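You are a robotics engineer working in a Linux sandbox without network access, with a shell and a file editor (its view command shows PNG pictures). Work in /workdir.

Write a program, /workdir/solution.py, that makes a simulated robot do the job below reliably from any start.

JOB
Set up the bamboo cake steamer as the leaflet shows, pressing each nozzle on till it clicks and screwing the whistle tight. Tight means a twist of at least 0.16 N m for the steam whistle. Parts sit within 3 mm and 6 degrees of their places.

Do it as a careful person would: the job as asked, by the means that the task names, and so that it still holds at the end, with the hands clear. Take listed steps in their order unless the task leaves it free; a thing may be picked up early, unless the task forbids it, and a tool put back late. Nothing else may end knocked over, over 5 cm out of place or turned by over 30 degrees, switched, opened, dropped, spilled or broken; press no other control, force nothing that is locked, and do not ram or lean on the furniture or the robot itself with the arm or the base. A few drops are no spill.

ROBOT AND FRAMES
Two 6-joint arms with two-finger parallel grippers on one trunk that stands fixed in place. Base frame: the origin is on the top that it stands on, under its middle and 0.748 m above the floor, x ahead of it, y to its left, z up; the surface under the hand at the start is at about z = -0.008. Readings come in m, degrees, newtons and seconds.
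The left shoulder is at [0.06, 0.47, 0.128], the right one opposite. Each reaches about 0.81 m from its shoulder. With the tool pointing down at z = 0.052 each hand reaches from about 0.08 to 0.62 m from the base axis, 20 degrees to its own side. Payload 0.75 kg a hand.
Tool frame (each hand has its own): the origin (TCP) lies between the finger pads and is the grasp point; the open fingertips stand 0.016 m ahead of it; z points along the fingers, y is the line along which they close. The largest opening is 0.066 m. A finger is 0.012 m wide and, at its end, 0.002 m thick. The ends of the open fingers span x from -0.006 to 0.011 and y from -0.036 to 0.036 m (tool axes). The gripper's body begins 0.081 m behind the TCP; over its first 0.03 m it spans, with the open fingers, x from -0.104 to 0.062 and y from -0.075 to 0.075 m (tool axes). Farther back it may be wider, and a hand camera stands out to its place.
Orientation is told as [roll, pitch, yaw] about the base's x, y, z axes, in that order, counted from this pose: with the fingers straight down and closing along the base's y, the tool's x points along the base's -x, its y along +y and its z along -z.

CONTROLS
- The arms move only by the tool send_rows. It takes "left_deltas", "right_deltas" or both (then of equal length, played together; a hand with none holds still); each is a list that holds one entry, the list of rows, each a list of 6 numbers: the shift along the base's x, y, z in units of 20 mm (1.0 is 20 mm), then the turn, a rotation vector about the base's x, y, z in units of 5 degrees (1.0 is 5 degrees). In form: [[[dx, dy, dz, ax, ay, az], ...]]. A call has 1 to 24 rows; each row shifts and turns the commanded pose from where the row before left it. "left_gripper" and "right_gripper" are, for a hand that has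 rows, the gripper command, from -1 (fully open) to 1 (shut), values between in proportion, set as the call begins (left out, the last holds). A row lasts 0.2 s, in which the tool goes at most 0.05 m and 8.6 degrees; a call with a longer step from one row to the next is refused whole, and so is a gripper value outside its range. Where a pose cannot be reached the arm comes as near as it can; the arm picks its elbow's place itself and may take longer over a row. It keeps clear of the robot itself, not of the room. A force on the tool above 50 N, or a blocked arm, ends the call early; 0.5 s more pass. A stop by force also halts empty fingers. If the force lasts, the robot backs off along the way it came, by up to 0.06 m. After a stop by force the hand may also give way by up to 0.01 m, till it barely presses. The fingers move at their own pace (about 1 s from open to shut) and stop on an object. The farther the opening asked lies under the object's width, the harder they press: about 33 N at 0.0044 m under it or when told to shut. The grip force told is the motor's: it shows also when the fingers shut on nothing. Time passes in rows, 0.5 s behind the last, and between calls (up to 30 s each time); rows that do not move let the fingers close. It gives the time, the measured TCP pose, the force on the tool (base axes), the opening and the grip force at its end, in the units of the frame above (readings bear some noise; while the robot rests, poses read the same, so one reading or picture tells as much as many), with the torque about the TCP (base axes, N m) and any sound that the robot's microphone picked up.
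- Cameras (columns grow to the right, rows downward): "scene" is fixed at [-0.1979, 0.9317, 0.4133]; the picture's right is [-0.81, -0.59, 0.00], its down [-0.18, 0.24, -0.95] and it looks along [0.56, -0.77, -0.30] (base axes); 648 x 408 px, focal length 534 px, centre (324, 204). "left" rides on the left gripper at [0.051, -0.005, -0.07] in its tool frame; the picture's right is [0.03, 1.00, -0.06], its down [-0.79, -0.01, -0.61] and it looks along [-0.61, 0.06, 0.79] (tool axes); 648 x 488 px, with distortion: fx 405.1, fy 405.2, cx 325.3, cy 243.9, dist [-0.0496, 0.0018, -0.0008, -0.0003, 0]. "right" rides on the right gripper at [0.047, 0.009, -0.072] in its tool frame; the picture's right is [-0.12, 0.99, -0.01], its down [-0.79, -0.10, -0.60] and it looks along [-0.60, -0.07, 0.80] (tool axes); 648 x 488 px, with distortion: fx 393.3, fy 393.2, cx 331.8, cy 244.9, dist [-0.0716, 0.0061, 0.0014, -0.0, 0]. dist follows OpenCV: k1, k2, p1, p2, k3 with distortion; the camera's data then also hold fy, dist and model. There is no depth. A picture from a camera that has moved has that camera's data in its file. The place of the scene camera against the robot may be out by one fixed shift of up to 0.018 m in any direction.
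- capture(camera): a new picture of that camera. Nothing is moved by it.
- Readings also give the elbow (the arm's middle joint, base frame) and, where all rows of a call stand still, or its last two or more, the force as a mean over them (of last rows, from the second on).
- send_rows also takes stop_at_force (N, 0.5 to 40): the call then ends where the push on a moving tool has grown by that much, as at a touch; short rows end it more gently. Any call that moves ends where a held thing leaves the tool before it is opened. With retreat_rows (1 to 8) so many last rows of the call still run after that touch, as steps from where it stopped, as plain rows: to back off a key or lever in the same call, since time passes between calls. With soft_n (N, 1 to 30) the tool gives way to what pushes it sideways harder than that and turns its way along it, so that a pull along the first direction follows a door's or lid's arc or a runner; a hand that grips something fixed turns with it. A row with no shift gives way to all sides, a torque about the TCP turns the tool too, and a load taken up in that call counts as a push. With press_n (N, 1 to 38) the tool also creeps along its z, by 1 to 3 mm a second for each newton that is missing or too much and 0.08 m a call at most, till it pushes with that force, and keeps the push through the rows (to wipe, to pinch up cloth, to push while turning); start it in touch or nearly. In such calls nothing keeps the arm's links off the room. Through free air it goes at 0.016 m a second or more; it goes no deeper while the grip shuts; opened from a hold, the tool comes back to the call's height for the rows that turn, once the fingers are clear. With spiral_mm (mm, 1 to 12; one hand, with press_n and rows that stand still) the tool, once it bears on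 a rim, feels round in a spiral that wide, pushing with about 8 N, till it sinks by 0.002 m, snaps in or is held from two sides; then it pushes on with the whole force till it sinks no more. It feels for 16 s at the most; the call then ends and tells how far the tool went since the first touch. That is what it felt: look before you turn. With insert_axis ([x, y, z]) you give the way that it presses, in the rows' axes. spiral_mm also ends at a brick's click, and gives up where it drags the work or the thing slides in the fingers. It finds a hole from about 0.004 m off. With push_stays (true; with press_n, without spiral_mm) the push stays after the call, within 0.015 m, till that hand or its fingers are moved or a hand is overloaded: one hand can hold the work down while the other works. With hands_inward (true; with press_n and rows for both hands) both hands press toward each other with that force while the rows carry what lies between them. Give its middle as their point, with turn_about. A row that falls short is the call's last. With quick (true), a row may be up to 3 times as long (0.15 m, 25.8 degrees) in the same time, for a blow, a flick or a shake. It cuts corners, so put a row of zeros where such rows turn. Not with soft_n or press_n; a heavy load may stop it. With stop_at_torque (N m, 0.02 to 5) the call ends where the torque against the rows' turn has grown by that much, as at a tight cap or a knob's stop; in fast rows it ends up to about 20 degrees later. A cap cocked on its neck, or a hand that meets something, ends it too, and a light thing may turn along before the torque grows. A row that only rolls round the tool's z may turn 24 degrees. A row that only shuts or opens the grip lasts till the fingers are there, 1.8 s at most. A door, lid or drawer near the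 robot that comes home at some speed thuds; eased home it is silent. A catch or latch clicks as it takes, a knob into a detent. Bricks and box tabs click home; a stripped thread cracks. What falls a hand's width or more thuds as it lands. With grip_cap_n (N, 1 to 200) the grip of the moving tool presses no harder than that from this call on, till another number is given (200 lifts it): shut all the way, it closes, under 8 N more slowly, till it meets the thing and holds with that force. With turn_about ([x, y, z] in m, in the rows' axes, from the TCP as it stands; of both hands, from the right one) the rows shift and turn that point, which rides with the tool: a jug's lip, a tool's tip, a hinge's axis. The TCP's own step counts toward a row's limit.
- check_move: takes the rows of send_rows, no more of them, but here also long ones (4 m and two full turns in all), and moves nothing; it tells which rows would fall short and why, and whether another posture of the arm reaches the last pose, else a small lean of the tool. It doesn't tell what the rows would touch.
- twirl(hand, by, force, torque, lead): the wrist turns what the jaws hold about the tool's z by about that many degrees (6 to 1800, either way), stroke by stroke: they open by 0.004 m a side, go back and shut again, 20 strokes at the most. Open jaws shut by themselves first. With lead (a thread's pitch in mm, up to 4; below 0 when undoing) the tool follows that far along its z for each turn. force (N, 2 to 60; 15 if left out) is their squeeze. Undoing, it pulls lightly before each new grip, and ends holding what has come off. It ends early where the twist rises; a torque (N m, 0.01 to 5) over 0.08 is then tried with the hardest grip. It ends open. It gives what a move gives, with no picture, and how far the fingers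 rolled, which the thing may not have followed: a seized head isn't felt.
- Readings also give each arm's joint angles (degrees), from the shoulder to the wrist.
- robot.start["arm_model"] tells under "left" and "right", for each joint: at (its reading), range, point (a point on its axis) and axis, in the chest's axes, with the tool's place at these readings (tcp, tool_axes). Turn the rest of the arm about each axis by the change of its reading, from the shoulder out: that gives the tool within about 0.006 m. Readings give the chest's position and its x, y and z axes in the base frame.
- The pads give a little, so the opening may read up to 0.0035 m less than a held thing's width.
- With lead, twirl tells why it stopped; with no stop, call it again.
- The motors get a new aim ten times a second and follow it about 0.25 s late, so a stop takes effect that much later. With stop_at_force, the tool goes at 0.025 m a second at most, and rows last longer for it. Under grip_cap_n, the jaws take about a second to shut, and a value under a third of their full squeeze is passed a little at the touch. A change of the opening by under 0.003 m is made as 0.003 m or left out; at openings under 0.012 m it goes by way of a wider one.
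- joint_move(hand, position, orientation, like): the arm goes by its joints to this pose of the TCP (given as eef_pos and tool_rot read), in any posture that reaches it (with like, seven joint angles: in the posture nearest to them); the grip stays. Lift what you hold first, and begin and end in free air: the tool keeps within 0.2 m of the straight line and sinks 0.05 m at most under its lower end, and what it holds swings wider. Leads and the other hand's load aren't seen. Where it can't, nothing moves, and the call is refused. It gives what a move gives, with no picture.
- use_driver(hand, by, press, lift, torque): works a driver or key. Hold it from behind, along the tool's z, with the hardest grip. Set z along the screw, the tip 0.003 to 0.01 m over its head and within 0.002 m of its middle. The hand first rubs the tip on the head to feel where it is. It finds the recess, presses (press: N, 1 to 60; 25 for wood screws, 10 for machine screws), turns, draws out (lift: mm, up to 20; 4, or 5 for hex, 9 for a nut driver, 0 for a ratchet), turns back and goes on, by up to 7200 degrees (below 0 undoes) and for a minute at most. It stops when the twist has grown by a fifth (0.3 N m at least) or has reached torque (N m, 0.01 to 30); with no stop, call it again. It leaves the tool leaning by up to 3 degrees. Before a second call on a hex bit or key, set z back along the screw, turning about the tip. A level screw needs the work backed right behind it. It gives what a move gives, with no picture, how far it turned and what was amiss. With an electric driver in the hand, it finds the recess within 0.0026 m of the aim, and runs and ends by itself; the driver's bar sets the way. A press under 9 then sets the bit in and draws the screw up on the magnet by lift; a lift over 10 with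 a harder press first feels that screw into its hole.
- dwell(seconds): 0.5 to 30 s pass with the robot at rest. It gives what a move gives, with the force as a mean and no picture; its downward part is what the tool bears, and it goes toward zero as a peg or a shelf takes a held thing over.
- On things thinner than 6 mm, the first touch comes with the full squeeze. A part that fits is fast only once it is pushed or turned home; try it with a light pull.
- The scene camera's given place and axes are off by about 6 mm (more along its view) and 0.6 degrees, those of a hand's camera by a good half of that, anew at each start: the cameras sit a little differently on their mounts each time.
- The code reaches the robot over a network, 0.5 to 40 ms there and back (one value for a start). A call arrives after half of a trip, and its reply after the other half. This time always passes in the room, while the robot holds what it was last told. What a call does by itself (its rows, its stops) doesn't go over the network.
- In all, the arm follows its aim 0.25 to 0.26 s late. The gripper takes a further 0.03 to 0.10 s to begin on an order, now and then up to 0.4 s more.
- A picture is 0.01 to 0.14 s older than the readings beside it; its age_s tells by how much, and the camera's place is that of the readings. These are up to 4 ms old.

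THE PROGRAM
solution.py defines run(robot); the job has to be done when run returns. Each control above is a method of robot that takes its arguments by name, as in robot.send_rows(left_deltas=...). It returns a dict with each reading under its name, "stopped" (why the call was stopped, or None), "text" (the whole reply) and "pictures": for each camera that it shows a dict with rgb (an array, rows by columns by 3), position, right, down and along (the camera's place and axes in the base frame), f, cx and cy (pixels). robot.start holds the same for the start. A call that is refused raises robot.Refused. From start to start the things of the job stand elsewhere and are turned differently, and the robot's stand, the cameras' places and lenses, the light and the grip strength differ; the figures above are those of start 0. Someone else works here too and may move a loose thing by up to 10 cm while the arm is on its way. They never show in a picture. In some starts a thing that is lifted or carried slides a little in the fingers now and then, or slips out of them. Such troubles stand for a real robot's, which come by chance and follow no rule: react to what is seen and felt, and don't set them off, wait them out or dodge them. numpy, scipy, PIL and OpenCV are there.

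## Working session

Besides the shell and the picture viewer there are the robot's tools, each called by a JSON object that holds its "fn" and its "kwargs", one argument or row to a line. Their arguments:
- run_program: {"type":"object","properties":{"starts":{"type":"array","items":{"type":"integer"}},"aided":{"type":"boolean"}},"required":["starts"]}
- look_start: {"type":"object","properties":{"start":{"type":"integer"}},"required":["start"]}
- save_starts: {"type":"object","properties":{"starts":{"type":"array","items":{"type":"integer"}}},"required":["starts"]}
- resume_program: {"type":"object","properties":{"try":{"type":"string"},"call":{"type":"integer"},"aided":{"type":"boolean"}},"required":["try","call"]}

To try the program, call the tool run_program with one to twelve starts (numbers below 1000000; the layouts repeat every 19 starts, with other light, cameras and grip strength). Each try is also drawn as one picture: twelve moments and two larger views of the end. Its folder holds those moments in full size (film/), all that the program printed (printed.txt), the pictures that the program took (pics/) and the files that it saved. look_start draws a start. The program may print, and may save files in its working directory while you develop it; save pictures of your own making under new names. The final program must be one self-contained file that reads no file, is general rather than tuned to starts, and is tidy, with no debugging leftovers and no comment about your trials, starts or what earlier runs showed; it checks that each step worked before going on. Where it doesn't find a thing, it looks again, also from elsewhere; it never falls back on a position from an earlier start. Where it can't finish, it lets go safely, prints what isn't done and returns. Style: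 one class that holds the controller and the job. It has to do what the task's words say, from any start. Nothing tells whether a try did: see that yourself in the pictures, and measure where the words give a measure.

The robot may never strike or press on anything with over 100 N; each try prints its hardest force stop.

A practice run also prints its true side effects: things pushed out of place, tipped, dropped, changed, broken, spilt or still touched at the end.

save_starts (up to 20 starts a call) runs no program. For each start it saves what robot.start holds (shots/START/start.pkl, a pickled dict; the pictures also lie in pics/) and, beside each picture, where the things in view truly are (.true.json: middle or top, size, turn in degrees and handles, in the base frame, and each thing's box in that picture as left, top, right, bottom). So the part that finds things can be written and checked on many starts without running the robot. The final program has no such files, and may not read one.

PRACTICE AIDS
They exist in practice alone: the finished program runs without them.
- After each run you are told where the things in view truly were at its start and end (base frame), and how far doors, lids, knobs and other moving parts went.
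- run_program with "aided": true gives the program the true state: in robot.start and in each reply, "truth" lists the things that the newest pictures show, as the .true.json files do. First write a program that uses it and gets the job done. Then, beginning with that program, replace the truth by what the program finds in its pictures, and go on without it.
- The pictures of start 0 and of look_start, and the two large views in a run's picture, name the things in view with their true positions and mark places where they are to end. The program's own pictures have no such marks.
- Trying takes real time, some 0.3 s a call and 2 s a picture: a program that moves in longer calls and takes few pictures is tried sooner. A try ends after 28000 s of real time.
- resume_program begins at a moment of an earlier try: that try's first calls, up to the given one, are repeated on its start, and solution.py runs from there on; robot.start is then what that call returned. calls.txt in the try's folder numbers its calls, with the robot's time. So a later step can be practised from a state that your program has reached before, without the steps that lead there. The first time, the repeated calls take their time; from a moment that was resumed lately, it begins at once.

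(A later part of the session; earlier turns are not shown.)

```bash
cd /workdir; cat src/1_geometry.py src/2_shapes.py src/3_vision.py
```

```text
"""Sets up the bamboo cake steamer with two arms and their hand cameras.

The parts are found by fitting their outlines in the hand cameras' pictures. A Kalman filter keeps
their places together with the errors of the arms' readings. Each part is then fetched (stood up or
passed to the other arm on the way, if need be), fitted and checked, in the leaflet's order.
Lengths are in metres and angles in radians, unless said otherwise; poses are 4 x 4 matrices.
"""
from contextlib import suppress
from functools import lru_cache, partial
from itertools import combinations, permutations, product
from types import SimpleNamespace as Record

import cv2
import numpy as np
from numpy.linalg import inv, norm
from scipy.sparse.csgraph import dijkstra
from scipy.spatial.transform import Rotation

MM = 0.001
DEG = np.pi / 180
X, Y, Z = range(3)
UP = np.array([0.0, 0.0, 1.0])

# ---------------------------------------------------------------------------------------- robot

HANDS = ("left", "right")
SIDE = {"left": 1, "right": -1}
SHOULDER = {hand: np.array([0.06, 0.47 * SIDE[hand], 0.128]) for hand in HANDS}
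UPPER_ARM = np.array([0.05955, 0.0, 0.3])
FOREARM = 0.3
WRIST_TO_TCP = 0.1997
JOINT_LOW = np.array([-165, -95, 22, -165, 14, -170]) * DEG
JOINT_HIGH = np.array([165, 66, 165, 165, 121, 170]) * DEG
JOINT_WEIGHT = np.array([0.5, 0.5, 0.35, 0.2, 0.2, 0.1])     # about how far a radian moves the hand
FOLDING = np.array([0, -0.5, 1, 0, -0.5, 0])                 # draws the wrist toward the shoulder
STIFFNESS = np.array([180, 330, 400, 90, 100, 15])           # N m for each radian
FINGERS_DOWN = np.diag([-1.0, 1.0, -1.0])
FINGERTIP = 0.016
FULL_OPENING = 0.066
PAD = np.array([3, 0, 11]) * MM         # where parts are gripped, in the tool frame
# Balls (x, y, z, radius; mm, tool frame) that wrap one finger, counted from its pad, and the hand's body.
FINGER_BALLS = np.array([[0, 0.7, 14, 2], [7, 0.7, 14, 2], [3.4, 2.5, 8, 4], [3.5, 4.5, -1, 6.5],
                         [3.5, 7, -13, 10], [4, 10, -28, 13], [4.5, 14, -46, 18], [4.5, 18, -68, 24]]) * MM
BODY_BALLS = np.array([[0, -56, -95, 24], [0, 56, -95, 24], [0, -25, -100, 30], [0, 25, -100, 30],
                       [50, 0, -76, 19], [42, 0, -105, 24], [-45, 0, -120, 30], [-82, -14, -120, 27],
                       [-82, 14, -120, 27], [0, 0, -145, 45], [0, 0, -200, 45]]) * MM
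MAST = np.array([[0, 0, 0], [0, 0, 0.08], [-0.165, 0, 0.56], [-0.165, 0, 1.0]])

# ------------------------------------------------------------------------------------- geometry
# Most of these functions take whole arrays of angles, points or poses as well as single ones.


def unit(vectors):
    return vectors / (norm(vectors, axis=-1, keepdims=True) + 1e-12)


def about(axis, angle):
    i, j = (axis + 1) % 3, (axis + 2) % 3
    matrix = np.zeros(np.shape(angle) + (3, 3))
    matrix[..., axis, axis] = 1
    matrix[..., i, i] = matrix[..., j, j] = np.cos(angle)
    matrix[..., j, i], matrix[..., i, j] = np.sin(angle), -np.sin(angle)
    return matrix


def frame(place=(0, 0, 0), axes=np.eye(3)):
    pose = np.zeros(np.broadcast_shapes(np.shape(place)[:-1], axes.shape[:-2]) + (4, 4))
    pose[..., :3, :3], pose[..., :3, 3], pose[..., 3, 3] = axes, place, 1
    return pose


def carry(pose, points):
    """Points given in the pose's own frame, told in the frame that the pose is given in."""
    return points @ np.swapaxes(pose[..., :3, :3], -1, -2) + pose[..., None, :3, 3]


def shifted(pose, shift):
    return frame(pose[..., :3, 3] + shift, pose[..., :3, :3])


def nudged(pose, twist):
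    """The pose shifted by twist[:3] and turned about its own origin by twist[3:]."""
    return frame(pose[:3, 3] + twist[..., :3], Rotation.from_rotvec(twist[..., 3:]).as_matrix() @ pose[:3, :3])


def twist_between(start, end):
    turn = Rotation.from_matrix(end[..., :3, :3] @ np.swapaxes(start[..., :3, :3], -1, -2)).as_rotvec()
    return np.concatenate([end[..., :3, 3] - start[..., :3, 3], turn], -1)


def brought_to(pose, place):
    """The pose of a round part moved to a place, with the least turn that lines up its axis."""
    return frame(place[:3, 3], Rotation.align_vectors(place[:3, 2], pose[:3, 2])[0].as_matrix() @ pose[:3, :3])


def heading(vector):
    return np.arctan2(vector[..., 1], vector[..., 0])


def pointing(azimuth, tilt):
    """Tool axes with the fingers closing level and raised from straight down toward the azimuth."""
    return about(Z, azimuth) @ about(Y, -tilt) @ FINGERS_DOWN


def slopes(function, at):
    """The value and the Jacobian of a function that takes many arguments at once."""
    values = function(at + 1e-6 * np.eye(len(at) + 1, len(at)))
    return values[-1], (values[:-1] - values[-1]).T / 1e-6


def outside(excess):
    """Signed distance to a box or cylinder, from how far a point exceeds each of its bounds."""
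    return norm(np.maximum(excess, 0), axis=-1) + np.minimum(np.max(excess, axis=-1), 0)


def from_cylinder(points, radius, half_height):
    return outside(np.stack([np.hypot(points[..., 0], points[..., 1]) - radius, abs(points[..., 2]) - half_height], -1))


def from_rod(points, start, end):
    share = np.clip((points - start) @ (end - start) / np.sum((end - start) ** 2), 0, 1)
    return norm(points - start - share[..., None] * (end - start), axis=-1)


def elbow_of(hand, joints):
    return SHOULDER[hand] + about(Z, joints[..., 0]) @ about(Y, joints[..., 1]) @ UPPER_ARM


def forward(hand, joints):
    waist, shoulder, elbow, twist, bend, roll = np.moveaxis(joints, -1, 0)
    forearm = about(Z, waist) @ about(Y, shoulder + elbow - np.pi / 2)
    axes = forearm @ about(X, twist) @ about(Y, bend) @ about(X, roll) @ about(Y, np.pi / 2)
    return frame(elbow_of(hand, joints) + FOREARM * forearm[..., 0] + WRIST_TO_TCP * axes[..., 2], axes)


def inverse(hand, pose):
    """Joint angles for a tool pose, elbow up; out of reach, those of the straight arm."""
    wrist = pose[..., :3, 3] - WRIST_TO_TCP * pose[..., :3, 2] - SHOULDER[hand]
    upper, crank = norm(UPPER_ARM), np.arctan2(UPPER_ARM[0], UPPER_ARM[2])
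    bend = np.arccos(np.clip((np.sum(wrist ** 2, -1) - upper ** 2 - FOREARM ** 2) / (2 * upper * FOREARM), -1, 1))
    lean = (np.arccos(unit(wrist)[..., 2]) - np.arctan2(FOREARM * np.sin(bend), upper + FOREARM * np.cos(bend)))
    rest = about(Y, np.pi / 2 - lean - bend) @ about(Z, -heading(wrist)) @ pose[..., :3, :3] @ about(Y, -np.pi / 2)
    return np.stack([heading(wrist), lean - crank, bend + crank, np.arctan2(rest[..., 1, 0], -rest[..., 2, 0]),
                     np.arccos(np.clip(rest[..., 0, 0], -1, 1)), np.arctan2(rest[..., 0, 1], rest[..., 0, 2])], -1)


def joint_room(joints):
    """How far the joints are from the nearest of their limits, or the wrist from passing over the shoulder."""
    shoulder, elbow = joints[..., 1], joints[..., 2]
    wrist_out = (about(Y, shoulder) @ UPPER_ARM)[..., 0] + FOREARM * np.sin(shoulder + elbow)
    return np.minimum(np.minimum(joints - JOINT_LOW, JOINT_HIGH - joints).min(-1), 8 * (wrist_out - 0.035))


def levers(hand, joints):
    """How far the pads move along x, y and z for a radian of each joint."""
    return slopes(lambda angles: carry(forward(hand, angles), PAD)[:, 0], joints)[1]


def friction(hand, joints):
    """By how much each joint's command must lead it: against gravity, and to either side of that."""
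    reach = norm(forward(hand, joints)[:2, 3] - SHOULDER[hand][:2])
    return (np.array([0, 0.15 - 3 * reach, -0.27, 0, -0.08, 0]) * DEG,
            np.array([0.11, 0.3 + 1.5 * reach, 0.32, 0.08, 0.2, 0.14]) * DEG)


# --------------------------------------------------------------------------------------- shapes
# Nominal sizes; the factor by which the whole set differs from them is measured at each start.

BOILER = np.array([165, 57, 71.5]) * MM             # half length, half width, height
STATIONS = np.array([-120.1, -55.8, 8.6, 72.9, 132.4]) * MM    # four stubs and the stud
STUD = 4
LEAFLET_RIDGE = (0.345, 0.61)                       # behind and above its front edge, in widths
COLOURS = ("table", "brass", "wood", "steel", "red")

# Round parts by their half section: radius and height (mm) of each corner, whether that corner
# shows as an edge, and the colour of the face that follows it. The knob is the strainer's flat top.
SECTIONS = {
    "whistle": [(4.9, 0, 1, ""), (13.1, 0, 1, "brass"), (13.35, 15.45, 1, ""), (7.55, 19.35, 1, "brass"),
                (7.55, 29.05, 1, ""), (2.7, 29.1, 0, ""), (2.7, 32.7, 0, ""), (9.05, 32.8, 1, "brass"),
                (9.15, 52, 0, "brass"), (7.6, 56.2, 0, "brass"), (4.3, 59.4, 0, "brass"), (0, 60.5, 0, ""),
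                (0, 14, 0, ""), (3.7, 14, 0, ""), (3.7, 1.2, 1, "")],
    "nozzle": [(6.2, 0, 1, "brass"), (22, 0, 1, "brass"), (22, 11.55, 1, "brass"), (14.5, 11.55, 1, "brass"),
               (14.5, 21, 1, "brass"), (12.6, 23.1, 1, "brass"), (6.1, 23.1, 1, "")],
    "tube": [(16.3, 0, 1, "wood"), (19.7, 0, 1, "wood"), (19.7, 31.5, 1, ""), (19.7, 35.7, 1, "wood"),
             (19.7, 67.2, 1, "wood"), (16.3, 67.2, 0, ""), (15.25, 66, 1, ""), (15.25, 1.2, 1, "")],
    "strainer": [(0, 0, 0, "steel"), (12.5, 0, 0, ""), (14.2, 1.7, 1, "steel"), (14.2, 8.9, 1, "steel"),
                 (12.9, 10.3, 0, "steel"), (2.8, 10.3, 0, "steel"), (2.8, 33, 0, ""), (5.1, 34.9, 1, "steel"),
                 (5.1, 41.5, 1, "steel"), (3.8, 42.6, 0, "steel"), (0, 42.6, 0, "")],
    "lid": [(0, 0, 0, "steel"), (9.2, 0, 1, ""), (14.1, 4, 0, ""), (14.1, 7, 0, "steel"),
            (20.65, 7.3, 1, ""), (20.65, 9.2, 1, "steel"), (6.3, 11.6, 1, "red"), (7.45, 16.4, 0, "red"),
            (7.5, 25.7, 1, "red"), (5.7, 27.8, 1, "red"), (0, 27.8, 0, "")],
    "knob": [(0, 0, 0, ""), (3.9, 0.5, 1, "steel"), (0, 0.5, 0, "")],
    "stub": [(2.3, 0, 0, ""), (5.3, 0, 1, "brass"), (5.3, 9.8, 1, "brass"), (3.3, 12, 0, "brass"),
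             (2.3, 12, 1, "")],
    "stud": [(0, 0, 0, ""), (3.6, 0, 1, "brass"), (3.6, 11.7, 0, "brass"), (2.8, 12.5, 1, "brass"),
             (0, 12.5, 0, "")],
}
RADIUS = {kind: max(corner[0] for corner in section) * MM for kind, section in SECTIONS.items()}
HEIGHT = {kind: max(corner[1] for corner in section) * MM for kind, section in SECTIONS.items()}
MATERIAL = {"whistle": "brass", "nozzle": "brass", "tube": "wood", "strainer": "steel", "lid": "steel",
            "knob": "steel", "stub": "brass", "stud": "brass"}
POLISHED = ("whistle", "nozzle", "strainer", "lid")     # these lose their colour where they mirror the table
# Height of each part's lower end over the boiler's top, once it is in place.
SEAT = {"stub": 0, "stud": 4.3 * MM, "whistle": 5.6 * MM, "nozzle": 0, "tube": 11.55 * MM, "strainer": 23.1 * MM,
        "knob": 65.5 * MM, "lid": 71.6 * MM}


def seat_of(kind, station):
    """Where a part's middle belongs, from the middle of the boiler's top."""
    return np.array([STATIONS[station], 0, SEAT[kind] + HEIGHT[kind] / 2])


def same_way_round(kind, pose, other):
    """A part's pose; for a tube, whose ends are alike, with that end first which the other pose has first."""
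    swapped = kind == "tube" and np.mean(pose[..., :3, 2] @ other[:3, 2]) < 0
    return pose @ frame(axes=about(X, np.pi * swapped))


def alike(kind, pose, other, distance, angle):
    """Whether two poses of a round part agree to within so much."""
    change = same_way_round(kind, pose, other) - other
    return norm(change[:3, 3]) < distance and norm(change[:3, 2]) < angle


def corners_of(kind):
    """The half section in metres, about the part's middle."""
    return np.array([corner[:2] for corner in SECTIONS[kind]]) * MM - [0, HEIGHT[kind] / 2]


def resting_height(kind, lean):
    """Height of a part's middle over what it rests on, with its axis leaning by that much."""
    return np.max(corners_of(kind) @ [np.sin(lean), -np.cos(lean)])


def in_material(kind, points):
    section = np.zeros((400, 140), np.uint8)
    cv2.fillPoly(section, [np.round(corners_of(kind) * 4000 + [0, 200]).astype(np.int32)], 1)
    section = cv2.erode(section, np.ones((3, 3), np.uint8))
    rows = np.clip(np.round(points[..., 2] * 4000 + 200), 0, 399).astype(int)
    columns = np.minimum(np.round(norm(points[..., :2], axis=-1) * 4000), 139).astype(int)
    return section[rows, columns] > 0


def revolved(corner, angles):
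    return np.stack([corner[0] * np.cos(angles), corner[0] * np.sin(angles), corner[1] + 0 * angles], -1)


@lru_cache(maxsize=None)
def skin_of(kind):
    return np.concatenate([revolved(corner, np.arange(24) * 15 * DEG) for corner in corners_of(kind)])


def straight(start, end, count):
    """Points along a straight edge, with their tangents."""
    start, end = np.array(start, float), np.array(end, float)
    points = start + (np.arange(count)[:, None] + 0.5) / max(count, 1) * (end - start)
    return points, np.tile(unit(end - start), (count, 1))


def joined(pieces):
    return [np.concatenate(column) for column in zip(*pieces)]


@lru_cache(maxsize=None)
def appearance(kind, elevation, distance):
    """How a round part looks from its +x side (degrees, metres): its edges, and spots of known colour.

    The spots come with their normals, in one group for each colour; the last group lies just outside the outline.
    """
    towards = about(Y, -elevation * DEG)
    eye = towards[:, 0] * distance
    corners = corners_of(kind)
    step = min(max(distance / 70, 1.5 * MM), RADIUS[kind] / 2.5)

    def in_sight(points):
        rays = points[:, None] + unit(eye - points)[:, None] * np.geomspace(MM, 80 * MM, 50)[:, None]
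        return ~in_material(kind, rays).any(1)

    edges, faces = [], {}
    normals = unit(np.roll(corners, -1, 0) - corners)[:, ::-1] * [1, -1]
    for number, (_, _, sharp, colour) in enumerate(SECTIONS[kind]):
        corner, after, normal = corners[number], corners[(number + 1) % len(corners)], normals[number]
        if corner[0] > 0:
            angles = np.linspace(0, 2 * np.pi, max(8, int(2 * np.pi * corner[0] / step)), endpoint=False)
            front, next_front = (np.sum(revolved(side, angles) * (eye - revolved(corner, angles)), 1) > 0
                                 for side in (normals[number - 1], normal))
            angles = angles[(front != next_front) | (front & bool(sharp))]
            edges.append((revolved(corner, angles), revolved((1, 0), angles + np.pi / 2)))
        grazing = normal @ (corner - [0, eye[2]])
        if normal[0] * eye[0] > abs(grazing) and corner[0] + after[0] > 0:
            count = int(norm(after - corner) * np.cos(elevation * DEG) / step + 0.6)
            for angle in np.arccos(grazing / (normal[0] * eye[0])) * np.array([-1, 1]):
                edges.append(straight(revolved(corner, angle), revolved(after, angle), count))
        if colour:
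            count = np.arange(int(np.pi * (corner[0] + after[0]) * norm(after - corner) / (2.5 * MM) ** 2) + 4)
            spots = revolved((corner + np.outer(0.2 + 0.6 * count / len(count), after - corner)).T, count * 2.4)
            outward = revolved(normal, count * 2.4)
< truncated lines 298-319 >
....points @ turn.T, look.tangents @ turn.T


def boiler_edges(stacks, eye):
    """The rim of the boiler's top and the outermost thing at each station."""
    corners = BOILER * [[1, 1, 0], [1, -1, 0], [-1, -1, 0], [-1, 1, 0]]
    spacing = max(eye[2] / 60, 2 * MM)
    edges = [straight(a, b, int(norm(b - a) / spacing)) for a, b in zip(corners, np.roll(corners, 1, 0))]
    if "whistle" not in stacks[STUD]:
        hexagon = revolved((8.7 * MM, SEAT["stud"]), np.arange(30, 360, 60) * DEG) + [STATIONS[STUD], 0, 0]
        edges += [straight(a, b, 3) for a, b in zip(hexagon, np.roll(hexagon, 1, 0))]
    for station, stack in enumerate(stacks):
        kind = "tube" if stack[-1] == "strainer" else stack[-1]
        points, tangents = round_edges(kind, eye - seat_of(kind, station))
        edges.append((points + seat_of(kind, station), tangents))
    return joined(edges)


def finger_edges(opening, length):
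    """The fingers' ends and so much of their long edges (mm), in the tool frame."""
    edges, y = [], opening / MM / 2
    for mirror in (np.array([1, 1, 1]) * MM, np.array([1, -1, 1]) * MM):
        edges.append(straight(mirror * [7.4, y, 16], mirror * [-0.6, y, 16], 8))
        for tip, way in (([-1.55, y, 16], [-0.166, 0, -1]), ([8.4, y + 1.35, 16], [0.205, 0.426, -1])):
            tip, way = mirror * tip, mirror * way
            edges.append(straight(tip + 2 * way, tip + length * way, 11))
    return joined(edges)


# --------------------------------------------------------------------------------------- vision
# Poses in this section are in the camera's frame, with the things at their nominal size.

CONTRAST = np.array([[0.35, 1.2, 0], [0.5, -1.2, 0.9], [0.15, 0, -0.9]], np.float32)


def make_view(shot):
    """A picture made ready for searching; it takes far more memory than the shot."""
    rgb = cv2.GaussianBlur(np.asarray(shot.raw, np.float32), (0, 0), 0.8)
    usable = np.zeros(rgb.shape[:2], np.uint8)
    usable[3:-3, 3:-3] = 1
    return Record(**vars(shot), rgb=rgb, usable=usable)


def project(view, points):
    k1, k2, p1, p2 = view.lens[:4]
    depth = np.maximum(points[..., 2], np.hypot(points[..., 0], points[..., 1]) / 1.7 + 1e-9)
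    x, y = points[..., 0] / depth, points[..., 1] / depth
    r2 = x * x + y * y
    gain = 1 + r2 * (k1 + k2 * r2) + 2 * (p2 * x + p1 * y)
    return np.stack([x * gain + p2 * r2, y * gain + p1 * r2], -1) * view.focal + view.centre


def lookup(image, pixels):
    columns = np.clip(pixels[..., 0] + 0.5, 0, image.shape[1] - 1).astype(int)
    return image[np.clip(pixels[..., 1] + 0.5, 0, image.shape[0] - 1).astype(int), columns]


def project_edges(view, points, tangents):
    """Pixels and unit normals of edge points."""
    pixels = project(view, points)
    return pixels, unit(project(view, points + 1e-4 * tangents) - pixels)[..., ::-1] * [1, -1]


def hide_fingers(view, mount):
    corners = np.array([[9.5, -0.7, 16.6], [-2.3, -0.7, 16.6], [-14.2, -0.7, -56], [-20, 45, -60],
                        [24, 45, -56], [24, 32, -56], [9.5, 1.5, 16.6]]) * MM + [0, view.opening / 2, 0]
    for side in (1, -1):
        outline = carry(inv(mount), np.linspace(corners, np.roll(corners, -1, 0), 12, axis=1) * [1, side, 1])
        cv2.fillPoly(view.usable, [project(view, outline.reshape(-1, 3)).astype(np.int32)], 0)


def hide(view, points):
    """Leaves out of the search what lies behind the convex body that these points span."""
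    ahead = points[points[:, 2] > 0.01]
    if len(ahead) > 2:
        cv2.fillConvexPoly(view.usable, cv2.convexHull(project(view, ahead).astype(np.int32)), 0)


def chroma(rgb):
    """Logarithms of red over green and of green over blue."""
    return -np.diff(np.log(rgb + 4), axis=-1)


def well_lit(rgb):
    return rgb[(rgb.max(-1) > 55) & (rgb.max(-1) < 245)]


def learn_palette(shots, steel=()):
    """The chroma that a camera gives to grey things and, counted from that, to the reddish table.

    Grey is taken from pixels that are known to show steel, else it is the commonest tone near neutral.
    """
    tones = np.concatenate([chroma(well_lit(make_view(shot).rgb[::4, ::4])) for shot in shots])
    counts = cv2.GaussianBlur(np.histogram2d(*tones.T, bins=100, range=[[-0.5, 1.5]] * 2)[0], (0, 0), 1.5).ravel()
    bins = np.array(list(product(np.linspace(-0.49, 1.49, 100), repeat=2)), np.float32)
    grey = bins[np.argmax(counts * np.exp(-np.sum((bins - [0.04, 0.1]) ** 2, 1) / 0.15 ** 2))]
    if len(steel) > 100:
        grey = np.median(chroma(steel), 0)
    return Record(grey=grey, table=bins[np.argmax(counts * (bins[:, 0] > grey[0] + 0.17))] - grey)


def ramp(values, zero, one):
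    return np.clip((values - zero) / (one - zero), 0, 1)


def from_sheen(tone, colour):
    """How far chromas are from any that a colour takes on when white light is added to it."""
    to_light = np.float32([[2, 0, 0], [0, 0, -2]])
    terms = np.exp(tone @ to_light) * np.cross(np.exp(colour @ to_light), np.ones(3, np.float32))
    return abs(terms.sum(-1)) / (2 * np.hypot(terms[..., 0], terms[..., 2]))


def classify(view, palette):
    """Adds to a view how well each pixel agrees with each of COLOURS."""
    tone = chroma(view.rgb) - palette.grey
    red, yellow = tone[..., 0], tone[..., 1]
    along = red / palette.table[0]
    lit = ramp(np.maximum(view.rgb[..., 0], view.rgb[..., 1]), 25, 50)
    table = ramp(along, 0.5, 0.7) * ramp(along, 1.6, 1.35) * ramp(from_sheen(tone, palette.table), 0.11, 0.055)
    brass = ramp(yellow - 0.6 * np.abs(red), 0.15, 0.45) * ramp(red, -0.15, -0.03) * (1 - table)
    glints = cv2.morphologyEx(brass, cv2.MORPH_CLOSE, np.ones((15, 15))) * ramp(view.rgb[..., 1], 120, 170)
    view.colours = {
        "table": table * lit,
        "brass": np.maximum(brass, glints * (1 - table)),
        "wood": ramp(yellow - 0.4 * np.abs(red), 0.0, 0.1) * ramp(yellow, 0.9, 0.6) * (1 - table),
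        "steel": ramp(np.hypot(red, yellow), 0.3, 0.15) * lit * (1 - table),
        "red": ramp(red, 0.3, 0.5) * ramp(yellow - red, 0.2, 0.0) * (1 - 0.6 * table),
    }


def edge_field(view, blur):
    """For each pixel the doubled angle of the edge there, as a vector no longer than 1."""
    smooth = np.log(cv2.GaussianBlur(view.rgb, (0, 0), blur) + 18) @ CONTRAST
    gx, gy = (cv2.Sobel(smooth, -1, *order) * np.float32(blur / 8) for order in ((1, 0), (0, 1)))
    xx, xy, yy = (np.einsum("ijk,ijk->ij", a, b) for a, b in ((gx, gx), (gx, gy), (gy, gy)))
    return np.dstack([xx - yy, 2 * xy]) / (xx + yy + 0.025 ** 2)[..., None]


def edge_agreement(view, points, tangents):
    """How well each set of edge points lies on the picture's edges, and the share of it in sight."""
    pixels, normals = project_edges(view, points, tangents)
    usable, field = lookup(view.usable, pixels), lookup(view.field, pixels)
    x, y = normals[..., 0], normals[..., 1]
    match = field[..., 0] * (x * x - y * y) + field[..., 1] * 2 * x * y
    return (match * usable).sum(-1) / (usable.sum(-1) + 2), usable.mean(-1)


def likeness(view, kind, middles, axes, least_seen=0.2, stands_out=False):
    """How much the picture looks like this part at each of many poses, from 0 to 1.

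    A part that stands out has to show its colours, and to differ in them from what is round it.
    """
    if len(middles) > 20000:
        halves = zip(np.array_split(middles, 2), np.array_split(axes, 2))
        return np.concatenate([likeness(view, kind, *half, least_seen, stands_out) for half in halves])
    towards = -unit(middles)
    sine = np.clip(np.sum(towards * axes, 1), -1, 1)
    side = unit(towards - sine[:, None] * axes)
    bases = np.stack([side, np.cross(axes, side), axes], 1)
    elevations = 4 * np.round(np.arcsin(sine) / DEG / 4).astype(int)
    scores = np.zeros(len(middles))
    for elevation in np.unique(elevations):
        rows = np.flatnonzero(elevations == elevation)
        look = appearance(kind, elevation, rounded_distance(np.median(norm(middles[rows], axis=1))))
        colour, groups = np.ones(len(rows)), look.groups if stands_out else look.groups[:-1]
        for number, (name, spots, normals) in enumerate(groups, 1):
            pixels = project(view, spots @ bases[rows] + middles[rows, None])
            match, usable = lookup(view.colours[name], pixels), lookup(view.usable, pixels)
            if number == len(look.groups):
                match = 1 - match
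            elif kind in POLISHED and name == MATERIAL[kind]:
                ray = about(Y, -elevation * DEG)[:, 0]
                usable = usable * (bases[rows] @ view.up @ (2 * (normals @ ray)[:, None] * normals - ray).T > 0)
            share = ((match * usable).sum(1) + 0.5) / (usable.sum(1) + 1)
            kept = share > 0.3 * stands_out
            rows, colour = rows[kept], (colour * np.maximum(share, 0.2))[kept]
        sparse = slice(None, None, len(look.points) // 70 + 1)
        edges, seen = edge_agreement(view, look.points[sparse] @ bases[rows] + middles[rows, None],
                                     look.tangents[sparse] @ bases[rows])
        scores[rows] = edges * colour ** (1 / max(len(groups), 1)) * (seen >= least_seen)
    return scores


def nearest_edges(view, pixels, normals, reach):
    """Offset to the likeliest edge along each normal, and how far it is to be trusted."""
    steps = np.arange(-np.ceil(reach) - 1, np.ceil(reach) + 1.1, 0.5)
    line, sideways = pixels[:, None] + steps[:, None] * normals[:, None], normals[:, None, ::-1] * [1, -1]
    lanes = np.array([cv2.remap(view.rgb, (line + lane * sideways).astype(np.float32), None,
                                cv2.INTER_LINEAR, borderMode=cv2.BORDER_REPLICATE) for lane in (-1, 0, 1)])
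    lanes = lanes / (lanes.mean((0, 2), keepdims=True) + 18) @ CONTRAST
    profile = lanes.mean(0)
    rise = norm(profile[:, 2:] - profile[:, :-2], axis=-1)
    before, here, after = rise[:, :-2], rise[:, 1:-1], rise[:, 2:]
    peak = (here >= before) & (here >= after) & (norm(lanes[0] - lanes[2], axis=-1)[:, 2:-2] < 1.1 * here)
    best = np.argmax(peak * here / (here + 0.06) * np.exp(-(steps[2:-2] / reach) ** 2), 1)
    before, here, after, peak = (values[np.arange(len(best)), best] for values in (before, here, after, peak))
    fine = np.clip(0.25 * (after - before) / np.maximum(2 * here - before - after, 1e-6), -0.3, 0.3)
    return steps[2:-2][best] + fine, peak * lookup(view.usable, pixels) * here ** 2 / (here ** 2 + 0.04 ** 2)


def fit_pose(view, model, pose, freedom, reach):
    """Lays a model's edges on the picture's, searching first as far as reach (pixels).

    model(eye) gives the edges; the columns of freedom are the twists, each of one standard deviation,
    by which the pose may change. The result's rows are the weighted edge equations for a further twist.
    """
    moved = np.zeros(freedom.shape[1])
    last = max(2.0, 0.6 * MM * view.focal[0] / norm(pose[:3, 3]))
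    for reach in np.geomspace(max(reach, last), last, 5):
        points, tangents = model(inv(pose)[:3, 3])
        arms = points @ pose[:3, :3].T
        pixels, normals = project_edges(view, arms + pose[:3, 3], tangents @ pose[:3, :3].T)
        offsets, trust = nearest_edges(view, pixels, normals, reach)
        flow = project(view, arms + pose[:3, 3] + 1e-6 * np.eye(3)[:, None]) - pixels
        by_shift = np.sum(flow * normals, -1).T / 1e-6
        by_twist = np.hstack([by_shift, np.cross(arms, by_shift)])
        slope, step = by_twist @ freedom, np.zeros_like(moved)
        for width in np.maximum(reach * np.array([0.6, 0.4, 0.3, 0.3]), 0.8):
            weights = 2 * trust / (1 + ((offsets - slope @ step) / width) ** 2) ** 2
            step = np.linalg.solve(slope.T * weights @ slope + np.eye(len(step)),
                                   slope.T @ (weights * offsets) - moved)
        rows = np.c_[by_twist, offsets - slope @ step]
        pose, moved = nudged(pose, freedom @ step), moved + step
    seen = lookup(view.usable, pixels).sum()
    quality = np.sum(trust * np.exp(-(2 * rows[:, 6] / last) ** 2)) / (seen + 2)
    return Record(view=view, pose=pose, quality=quality, seen=seen, rows=rows * np.sqrt(weights)[:, None])


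def freedoms(pose, shifts, turns):
    """Twists along (metres) and about (degrees) the axes of a pose, as columns."""
    return np.kron(np.eye(2), pose[:3, :3]) * np.r_[shifts, np.array(turns) * DEG]


def fit_part(view, kind, pose, freedom, stands_out=False):
    reach = 3 * MM * view.focal[0] / norm(pose[:3, 3])
    fit = fit_pose(view, lambda eye: round_edges(kind, eye), pose, freedom, reach)
    score = likeness(view, kind, fit.pose[None, :3, 3], fit.pose[None, :3, 2], stands_out=stands_out)[0]
    fit.kind, fit.merit = kind, max(np.sqrt(fit.quality * max(score, 0)), 0 if stands_out else fit.quality - 0.2)
    return fit


def condensed(fit, depth_doubt, turn_doubt):
    """A fit's equations as six of unit variance, allowing for errors that all its edges share."""
    distance, ray = norm(fit.pose[:3, 3]), unit(fit.pose[:3, 3])
    shared = np.diag([0.1 * MM + 0.0012 * distance] * 3 + [turn_doubt] * 3)
    shared[:3, :3] += depth_doubt * distance * np.outer(ray, ray)
    system = np.vstack([np.c_[fit.rows[:, :6] @ shared, fit.rows], np.eye(6, 13)])
    return np.linalg.qr(system, mode="r")[6:12, 6:]


def find_mount(view, mount):
    """The camera's pose on the hand, put right by where the picture shows the fingers."""
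    tool = inv(mount)
    points, tangents = finger_edges(view.opening, 14)
    view.field = edge_field(view, 2.5)
    shifts = np.array(list(product(np.arange(-9, 9, 0.7), np.arange(-9, 9, 0.7), range(-14, 15, 2)))) * MM
    scores, _ = edge_agreement(view, carry(tool, points) + shifts[:, None], tangents @ tool[:3, :3].T)
    fit = fit_pose(view, lambda eye: finger_edges(view.opening, 28), shifted(tool, shifts[scores.argmax()]),
                   np.eye(6, 3) * 5 * MM, 8)
    return inv(fit.pose)


def twin_misfit(first, second, state):
    """How far apart two entries of the filter are that may be the same thing."""
    return (state[..., first.slot[:2]] - state[..., second.slot[:2]]) / (1.5 * MM)


def jointly_likeliest(pairs, misfits, spread):
    """The best one-to-one choice among pairs, given some misfits for each and their covariance."""
    def gain(chosen):
        rows = np.arange(len(misfits)).reshape(len(pairs), -1)[list(chosen)].ravel()
        block = spread[np.ix_(rows, rows)]
        surprise = misfits[rows] @ np.linalg.solve(block, misfits[rows]) + np.linalg.slogdet(block)[1]
        return 28 * len(chosen) - surprise

    likely = [i for i in range(len(pairs)) if gain([i]) > -12]
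    best, beam = (0, ()), [(0, ())]
    while beam:
        grown = {tuple(sorted(chosen + (i,))) for _, chosen in beam for i in likely
                 if all(pairs[i][0] is not pairs[j][0] and pairs[i][1] is not pairs[j][1] for j in chosen)}
        beam = sorted(((gain(chosen), chosen) for chosen in grown), reverse=True)[:15]
        best = max([best] + beam)
    return [pairs[i] for i in best[1]]
```

{"fn": "run_program", "kwargs": {
  "starts": [354,370,352,356,312,368],
  "aided": true
}}

```text
start 354: the program ran to its end; ended at 920 s after 636 calls; force stops 0; side effects: none; picture: runs/041_start354/film.png
truly, at the start (base frame, m): cake boiler middle [0.342, -0.024, 0.043], turned -100.0 degrees; bamboo tube middle [0.365, -0.33, 0.031], turned 153.0 degrees; tube strainer middle [0.186, -0.359, 0.018], turned 160.0 degrees; tube lid middle [0.549, -0.34, 0.01], turned -57.0 degrees; bamboo tube middle [0.194, 0.012, 0.031], turned 105.0 degrees; tube strainer middle [0.19, 0.286, 0.018], turned -122.0 degrees; tube lid middle [0.038, -0.312, 0.01], turned -10.0 degrees; bamboo tube middle [0.287, -0.25, 0.031], turned -103.0 degrees; tube strainer middle [0.461, 0.064, 0.018], turned -44.0 degrees; tube lid middle [0.419, 0.507, 0.01], turned -101.0 degrees; bamboo tube middle [0.471, 0.22, 0.031], turned 2.0 degrees; tube strainer middle [0.145, 0.083, 0.018], turned -93.0 degrees; tube lid middle [0.409, -0.23, 0.01], turned 86.0 degrees; steam nozzle middle [0.353, 0.367, 0.007], turned 98.0 degrees; steam nozzle middle [0.134, -0.104, 0.007], turned -114.0 degrees; steam nozzle middle [0.578, 0.311, 0.007], turned 91.0 degrees
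truly, at the end (base frame, m): cake boiler middle [0.342, -0.024, 0.043], turned -100.0 degrees; bamboo tube middle [0.328, -0.103, 0.123], turned -177.0 degrees; tube lid middle [0.328, -0.102, 0.166], turned 63.0 degrees; bamboo tube middle [0.353, 0.036, 0.123], turned 123.0 degrees; tube lid middle [0.34, -0.032, 0.166], turned -179.0 degrees; bamboo tube middle [0.341, -0.033, 0.123], turned -87.0 degrees; tube lid middle [0.366, 0.105, 0.166], turned -160.0 degrees; bamboo tube middle [0.365, 0.105, 0.123], turned -17.0 degrees; tube lid middle [0.353, 0.036, 0.166], turned 53.0 degrees; steam nozzle middle [0.365, 0.105, 0.086], turned 65.0 degrees; steam nozzle middle [0.34, -0.033, 0.086], turned -140.0 degrees; steam nozzle middle [0.352, 0.036, 0.086], turned 50.0 degrees; steam nozzle middle [0.328, -0.102, 0.086], turned 176.0 degrees; steam whistle middle [0.316, -0.166, 0.112], turned -123.0 degrees
the whistle is tightened to 0.55 N m
the steamer is set up
calls 636 MB 232 cpu 134

start 370: the program ran to its end; ended at 1041 s after 709 calls; force stops 0; side effects: none; picture: runs/041_start370/film.png
truly, at the start (base frame, m): cake boiler middle [0.315, 0.056, 0.036], turned -76.0 degrees; bamboo tube middle [0.44, -0.147, 0.025], turned 54.0 degrees; tube strainer middle [0.13, 0.144, 0.012], turned 31.0 degrees; tube lid middle [0.214, 0.435, 0.004], turned -137.0 degrees; bamboo tube middle [0.424, -0.22, 0.025], turned -116.0 degrees; tube strainer middle [0.095, 0.18, 0.012], turned -139.0 degrees; tube lid middle [0.333, -0.408, 0.004], turned -177.0 degrees; bamboo tube middle [0.489, 0.349, 0.025], turned 45.0 degrees; tube strainer middle [0.262, -0.146, 0.012], turned 91.0 degrees; tube lid middle [0.173, 0.585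, 0.004], turned -26.0 degrees; bamboo tube middle [0.226, -0.336, 0.025], turned 74.0 degrees; tube strainer middle [0.42, 0.045, 0.012], turned 128.0 degrees; tube lid middle [0.346, 0.325, 0.004], turned -137.0 degrees; steam nozzle middle [0.342, -0.279, 0.002], turned 56.0 degrees; steam nozzle middle [0.424, 0.469, 0.002], turned -61.0 degrees; steam nozzle middle [0.177, -0.242, 0.002], turned 0.0 degrees
truly, at the end (base frame, m): cake boiler middle [0.316, 0.056, 0.036], turned -76.0 degrees; bamboo tube middle [0.301, 0.112, 0.111], turned 85.0 degrees; tube lid middle [0.302, 0.112, 0.153], turned 166.0 degrees; bamboo tube middle [0.318, 0.047, 0.111], turned -86.0 degrees; tube lid middle [0.334, -0.017, 0.153], turned -129.0 degrees; bamboo tube middle [0.286, 0.177, 0.111], turned 80.0 degrees; tube lid middle [0.286, 0.177, 0.153], turned -178.0 degrees; bamboo tube middle [0.333, -0.018, 0.111], turned 94.0 degrees; tube lid middle [0.317, 0.048, 0.153], turned -169.0 degrees; steam nozzle middle [0.334, -0.018, 0.077], turned 85.0 degrees; steam nozzle middle [0.286, 0.176, 0.077], turned -130.0 degrees; steam nozzle middle [0.318, 0.047, 0.077], turned 2.0 degrees; steam nozzle middle [0.302, 0.112, 0.077], turned -49.0 degrees; steam whistle middle [0.348, -0.078, 0.101], turned -89.0 degrees
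trying again: the whistle slipped out of the fingers
trying again: the whistle slipped out of the fingers
the whistle is tightened to 0.57 N m
trying again: the nozzle isn't where it was
the steamer is set up
calls 709 MB 246 cpu 167

start 352: the program ran to its end; ended at 1036 s after 702 calls; force stops 0; side effects: none; picture: runs/041_start352/film.png
truly, at the start (base frame, m): cake boiler middle [0.37, 0.128, 0.045], turned -87.0 degrees; bamboo tube middle [0.434, 0.413, 0.033], turned -164.0 degrees; tube strainer middle [0.386, -0.096, 0.02], turned -79.0 degrees; tube lid middle [0.255, 0.535, 0.012], turned 145.0 degrees; bamboo tube middle [0.145, -0.157, 0.033], turned 60.0 degrees; tube strainer middle [0.244, -0.155, 0.02], turned -165.0 degrees; tube lid middle [0.364, 0.365, 0.012], turned -9.0 degrees; bamboo tube middle [0.358, 0.595, 0.033], turned -29.0 degrees; tube strainer middle [0.573, -0.131, 0.02], turned 120.0 degrees; tube lid middle [0.433, -0.228, 0.012], turned -68.0 degrees; tube strainer middle [0.461, 0.209, 0.02], turned -21.0 degrees; tube lid middle [0.531, -0.321, 0.012], turned 27.0 degrees; steam nozzle middle [0.234, 0.146, 0.01], turned -83.0 degrees; steam nozzle middle [0.446, -0.086, 0.01], turned -92.0 degrees; steam nozzle middle [0.348, -0.354, 0.01], turned 71.0 degrees; steam nozzle middle [0.285, 0.337, 0.01], turned 124.0 degrees
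truly, at the end (base frame, m): cake boiler middle [0.37, 0.128, 0.045], turned -87.0 degrees; bamboo tube middle [0.368, 0.188, 0.122], turned 176.0 degrees; tube lid middle [0.364, 0.256, 0.164], turned 89.0 degrees; bamboo tube middle [0.374, 0.05, 0.122], turned 92.0 degrees; tube lid middle [0.368, 0.188, 0.164], turned -114.0 degrees; bamboo tube middle [0.364, 0.255, 0.122], turned -89.0 degrees; tube lid middle [0.37, 0.12, 0.164], turned -7.0 degrees; bamboo tube middle [0.371, 0.119, 0.122], turned 27.0 degrees; tube lid middle [0.374, 0.05, 0.164], turned 71.0 degrees; steam nozzle middle [0.367, 0.187, 0.086], turned -73.0 degrees; steam nozzle middle [0.37, 0.119, 0.086], turned 38.0 degrees; steam nozzle middle [0.374, 0.051, 0.086], turned 121.0 degrees; steam nozzle middle [0.364, 0.255, 0.086], turned 121.0 degrees; steam whistle middle [0.376, -0.012, 0.111], turned 44.0 degrees
the whistle is tightened to 0.54 N m
the steamer is set up
calls 702 MB 249 cpu 151

start 356: the program ran to its end; ended at 999 s after 683 calls; force stops 0; side effects: none; picture: runs/041_start356/film.png
truly, at the start (base frame, m): cake boiler middle [0.184, 0.156, 0.034], turned 11.0 degrees; bamboo tube middle [0.313, -0.382, 0.024], turned 112.0 degrees; tube strainer middle [0.247, -0.093, 0.011], turned 55.0 degrees; tube lid middle [0.266, 0.575, 0.004], turned -127.0 degrees; bamboo tube middle [0.429, 0.479, 0.024], turned -175.0 degrees; tube strainer middle [-0.009, -0.327, 0.011], turned 161.0 degrees; tube lid middle [0.201, -0.412, 0.004], turned -164.0 degrees; bamboo tube middle [0.378, 0.376, 0.024], turned 63.0 degrees; tube strainer middle [0.371, -0.305, 0.011], turned -107.0 degrees; tube lid middle [0.125, -0.217, 0.004], turned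 7.0 degrees; bamboo tube middle [0.324, 0.453, 0.024], turned 2.0 degrees; tube strainer middle [0.119, 0.287, 0.011], turned 157.0 degrees; tube lid middle [0.126, -0.082, 0.004], turned -116.0 degrees; steam nozzle middle [-0.087, -0.055, 0.002], turned 54.0 degrees; steam nozzle middle [0.24, -0.042, 0.002], turned 176.0 degrees; steam nozzle middle [0.328, 0.3, 0.002], turned 67.0 degrees
truly, at the end (base frame, m): cake boiler middle [0.184, 0.156, 0.034], turned 11.0 degrees; bamboo tube middle [0.066, 0.133, 0.107], turned -161.0 degrees; tube lid middle [0.257, 0.168, 0.148], turned 152.0 degrees; bamboo tube middle [0.257, 0.169, 0.108], turned 130.0 degrees; tube lid middle [0.066, 0.134, 0.147], turned 126.0 degrees; bamboo tube middle [0.129, 0.146, 0.107], turned 22.0 degrees; tube lid middle [0.13, 0.146, 0.147], turned 168.0 degrees; bamboo tube middle [0.193, 0.157, 0.107], turned -48.0 degrees; tube lid middle [0.193, 0.157, 0.147], turned -101.0 degrees; steam nozzle middle [0.256, 0.169, 0.074], turned -30.0 degrees; steam nozzle middle [0.066, 0.133, 0.074], turned -167.0 degrees; steam nozzle middle [0.129, 0.145, 0.074], turned 177.0 degrees; steam nozzle middle [0.192, 0.157, 0.074], turned 69.0 degrees; steam whistle middle [0.314, 0.181, 0.097], turned -114.0 degrees
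the whistle is tightened to 0.34 N m
the steamer is set up
calls 683 MB 237 cpu 122

start 312: the program ran to its end; ended at 889 s after 636 calls; force stops 0; side effects: none; picture: runs/041_start312/film.png
truly, at the start (base frame, m): cake boiler middle [0.394, 0.003, 0.039], turned -89.0 degrees; bamboo tube middle [0.36, 0.238, 0.027], turned 29.0 degrees; tube strainer middle [0.155, 0.104, 0.014], turned -103.0 degrees; tube lid middle [0.179, -0.082, 0.006], turned -149.0 degrees; bamboo tube middle [0.566, 0.527, 0.027], turned 40.0 degrees; tube strainer middle [0.056, -0.09, 0.014], turned 112.0 degrees; tube lid middle [0.543, -0.337, 0.006], turned 25.0 degrees; bamboo tube middle [0.462, 0.394, 0.027], turned 115.0 degrees; tube strainer middle [0.199, 0.322, 0.014], turned 155.0 degrees; tube lid middle [0.22, 0.035, 0.006], turned 116.0 degrees; bamboo tube middle [0.429, 0.283, 0.027], turned -83.0 degrees; tube strainer middle [0.198, -0.332, 0.014], turned 179.0 degrees; tube lid middle [0.285, -0.313, 0.006], turned -31.0 degrees; steam nozzle middle [0.372, 0.385, 0.004], turned -108.0 degrees; steam nozzle middle [0.658, 0.374, 0.004], turned -113.0 degrees; steam nozzle middle [0.593, 0.38, 0.004], turned 3.0 degrees
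truly, at the end (base frame, m): cake boiler middle [0.395, 0.004, 0.039], turned -89.0 degrees; bamboo tube middle [0.396, -0.075, 0.117], turned -15.0 degrees; tube lid middle [0.395, 0.062, 0.16], turned -119.0 degrees; bamboo tube middle [0.394, 0.132, 0.117], turned -13.0 degrees; tube lid middle [0.397, -0.075, 0.16], turned 56.0 degrees; bamboo tube middle [0.394, 0.063, 0.117], turned 74.0 degrees; tube lid middle [0.393, 0.131, 0.16], turned 143.0 degrees; bamboo tube middle [0.395, -0.006, 0.118], turned -107.0 degrees; tube lid middle [0.396, -0.006, 0.16], turned -48.0 degrees; steam nozzle middle [0.393, 0.132, 0.081], turned -138.0 degrees; steam nozzle middle [0.395, -0.006, 0.082], turned -159.0 degrees; steam nozzle middle [0.394, 0.063, 0.081], turned -35.0 degrees; steam nozzle middle [0.396, -0.075, 0.081], turned -69.0 degrees
the whistle is tightened to 0.58 N m
the steamer is set up
calls 636 MB 229 cpu 100

start 368: the program ran to its end; ended at 976 s after 677 calls; force stops 0; side effects: none; picture: runs/041_start368/film.png
truly, at the start (base frame, m): cake boiler middle [0.316, 0.076, 0.035], turned -90.0 degrees; bamboo tube middle [0.295, -0.448, 0.024], turned 22.0 degrees; tube strainer middle [0.323, 0.377, 0.012], turned 176.0 degrees; tube lid middle [0.155, -0.022, 0.005], turned 5.0 degrees; bamboo tube middle [0.443, 0.489, 0.024], turned 88.0 degrees; tube strainer middle [0.442, 0.296, 0.012], turned -10.0 degrees; tube lid middle [0.232, 0.348, 0.005], turned 100.0 degrees; bamboo tube middle [0.339, -0.182, 0.024], turned -18.0 degrees; tube strainer middle [0.487, 0.358, 0.012], turned 66.0 degrees; tube lid middle [0.391, -0.373, 0.005], turned 123.0 degrees; bamboo tube middle [0.606, 0.343, 0.024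], turned -20.0 degrees; tube strainer middle [0.188, 0.276, 0.012], turned 4.0 degrees; tube lid middle [0.418, 0.041, 0.005], turned -106.0 degrees; steam nozzle middle [0.233, -0.263, 0.003], turned 70.0 degrees; steam nozzle middle [0.479, -0.304, 0.003], turned -130.0 degrees; steam nozzle middle [0.097, -0.089, 0.003], turned 140.0 degrees
truly, at the end (base frame, m): cake boiler middle [0.317, 0.076, 0.035], turned -90.0 degrees; bamboo tube middle [0.317, 0.005, 0.106], turned 79.0 degrees; tube lid middle [0.317, 0.067, 0.145], turned 25.0 degrees; bamboo tube middle [0.318, 0.194, 0.106], turned 39.0 degrees; tube lid middle [0.318, 0.194, 0.145], turned 90.0 degrees; bamboo tube middle [0.317, 0.067, 0.106], turned -1.0 degrees; tube lid middle [0.317, 0.006, 0.145], turned 170.0 degrees; bamboo tube middle [0.318, 0.131, 0.106], turned -61.0 degrees; tube lid middle [0.318, 0.132, 0.145], turned 170.0 degrees; steam nozzle middle [0.317, 0.131, 0.073], turned 61.0 degrees; steam nozzle middle [0.317, 0.068, 0.073], turned -76.0 degrees; steam nozzle middle [0.317, 0.193, 0.073], turned 174.0 degrees; steam nozzle middle [0.316, 0.005, 0.073], turned -156.0 degrees; steam whistle middle [0.316, -0.053, 0.096], turned 12.0 degrees
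the whistle is tightened to 0.37 N m
the steamer is set up
calls 677 MB 231 cpu 123
```

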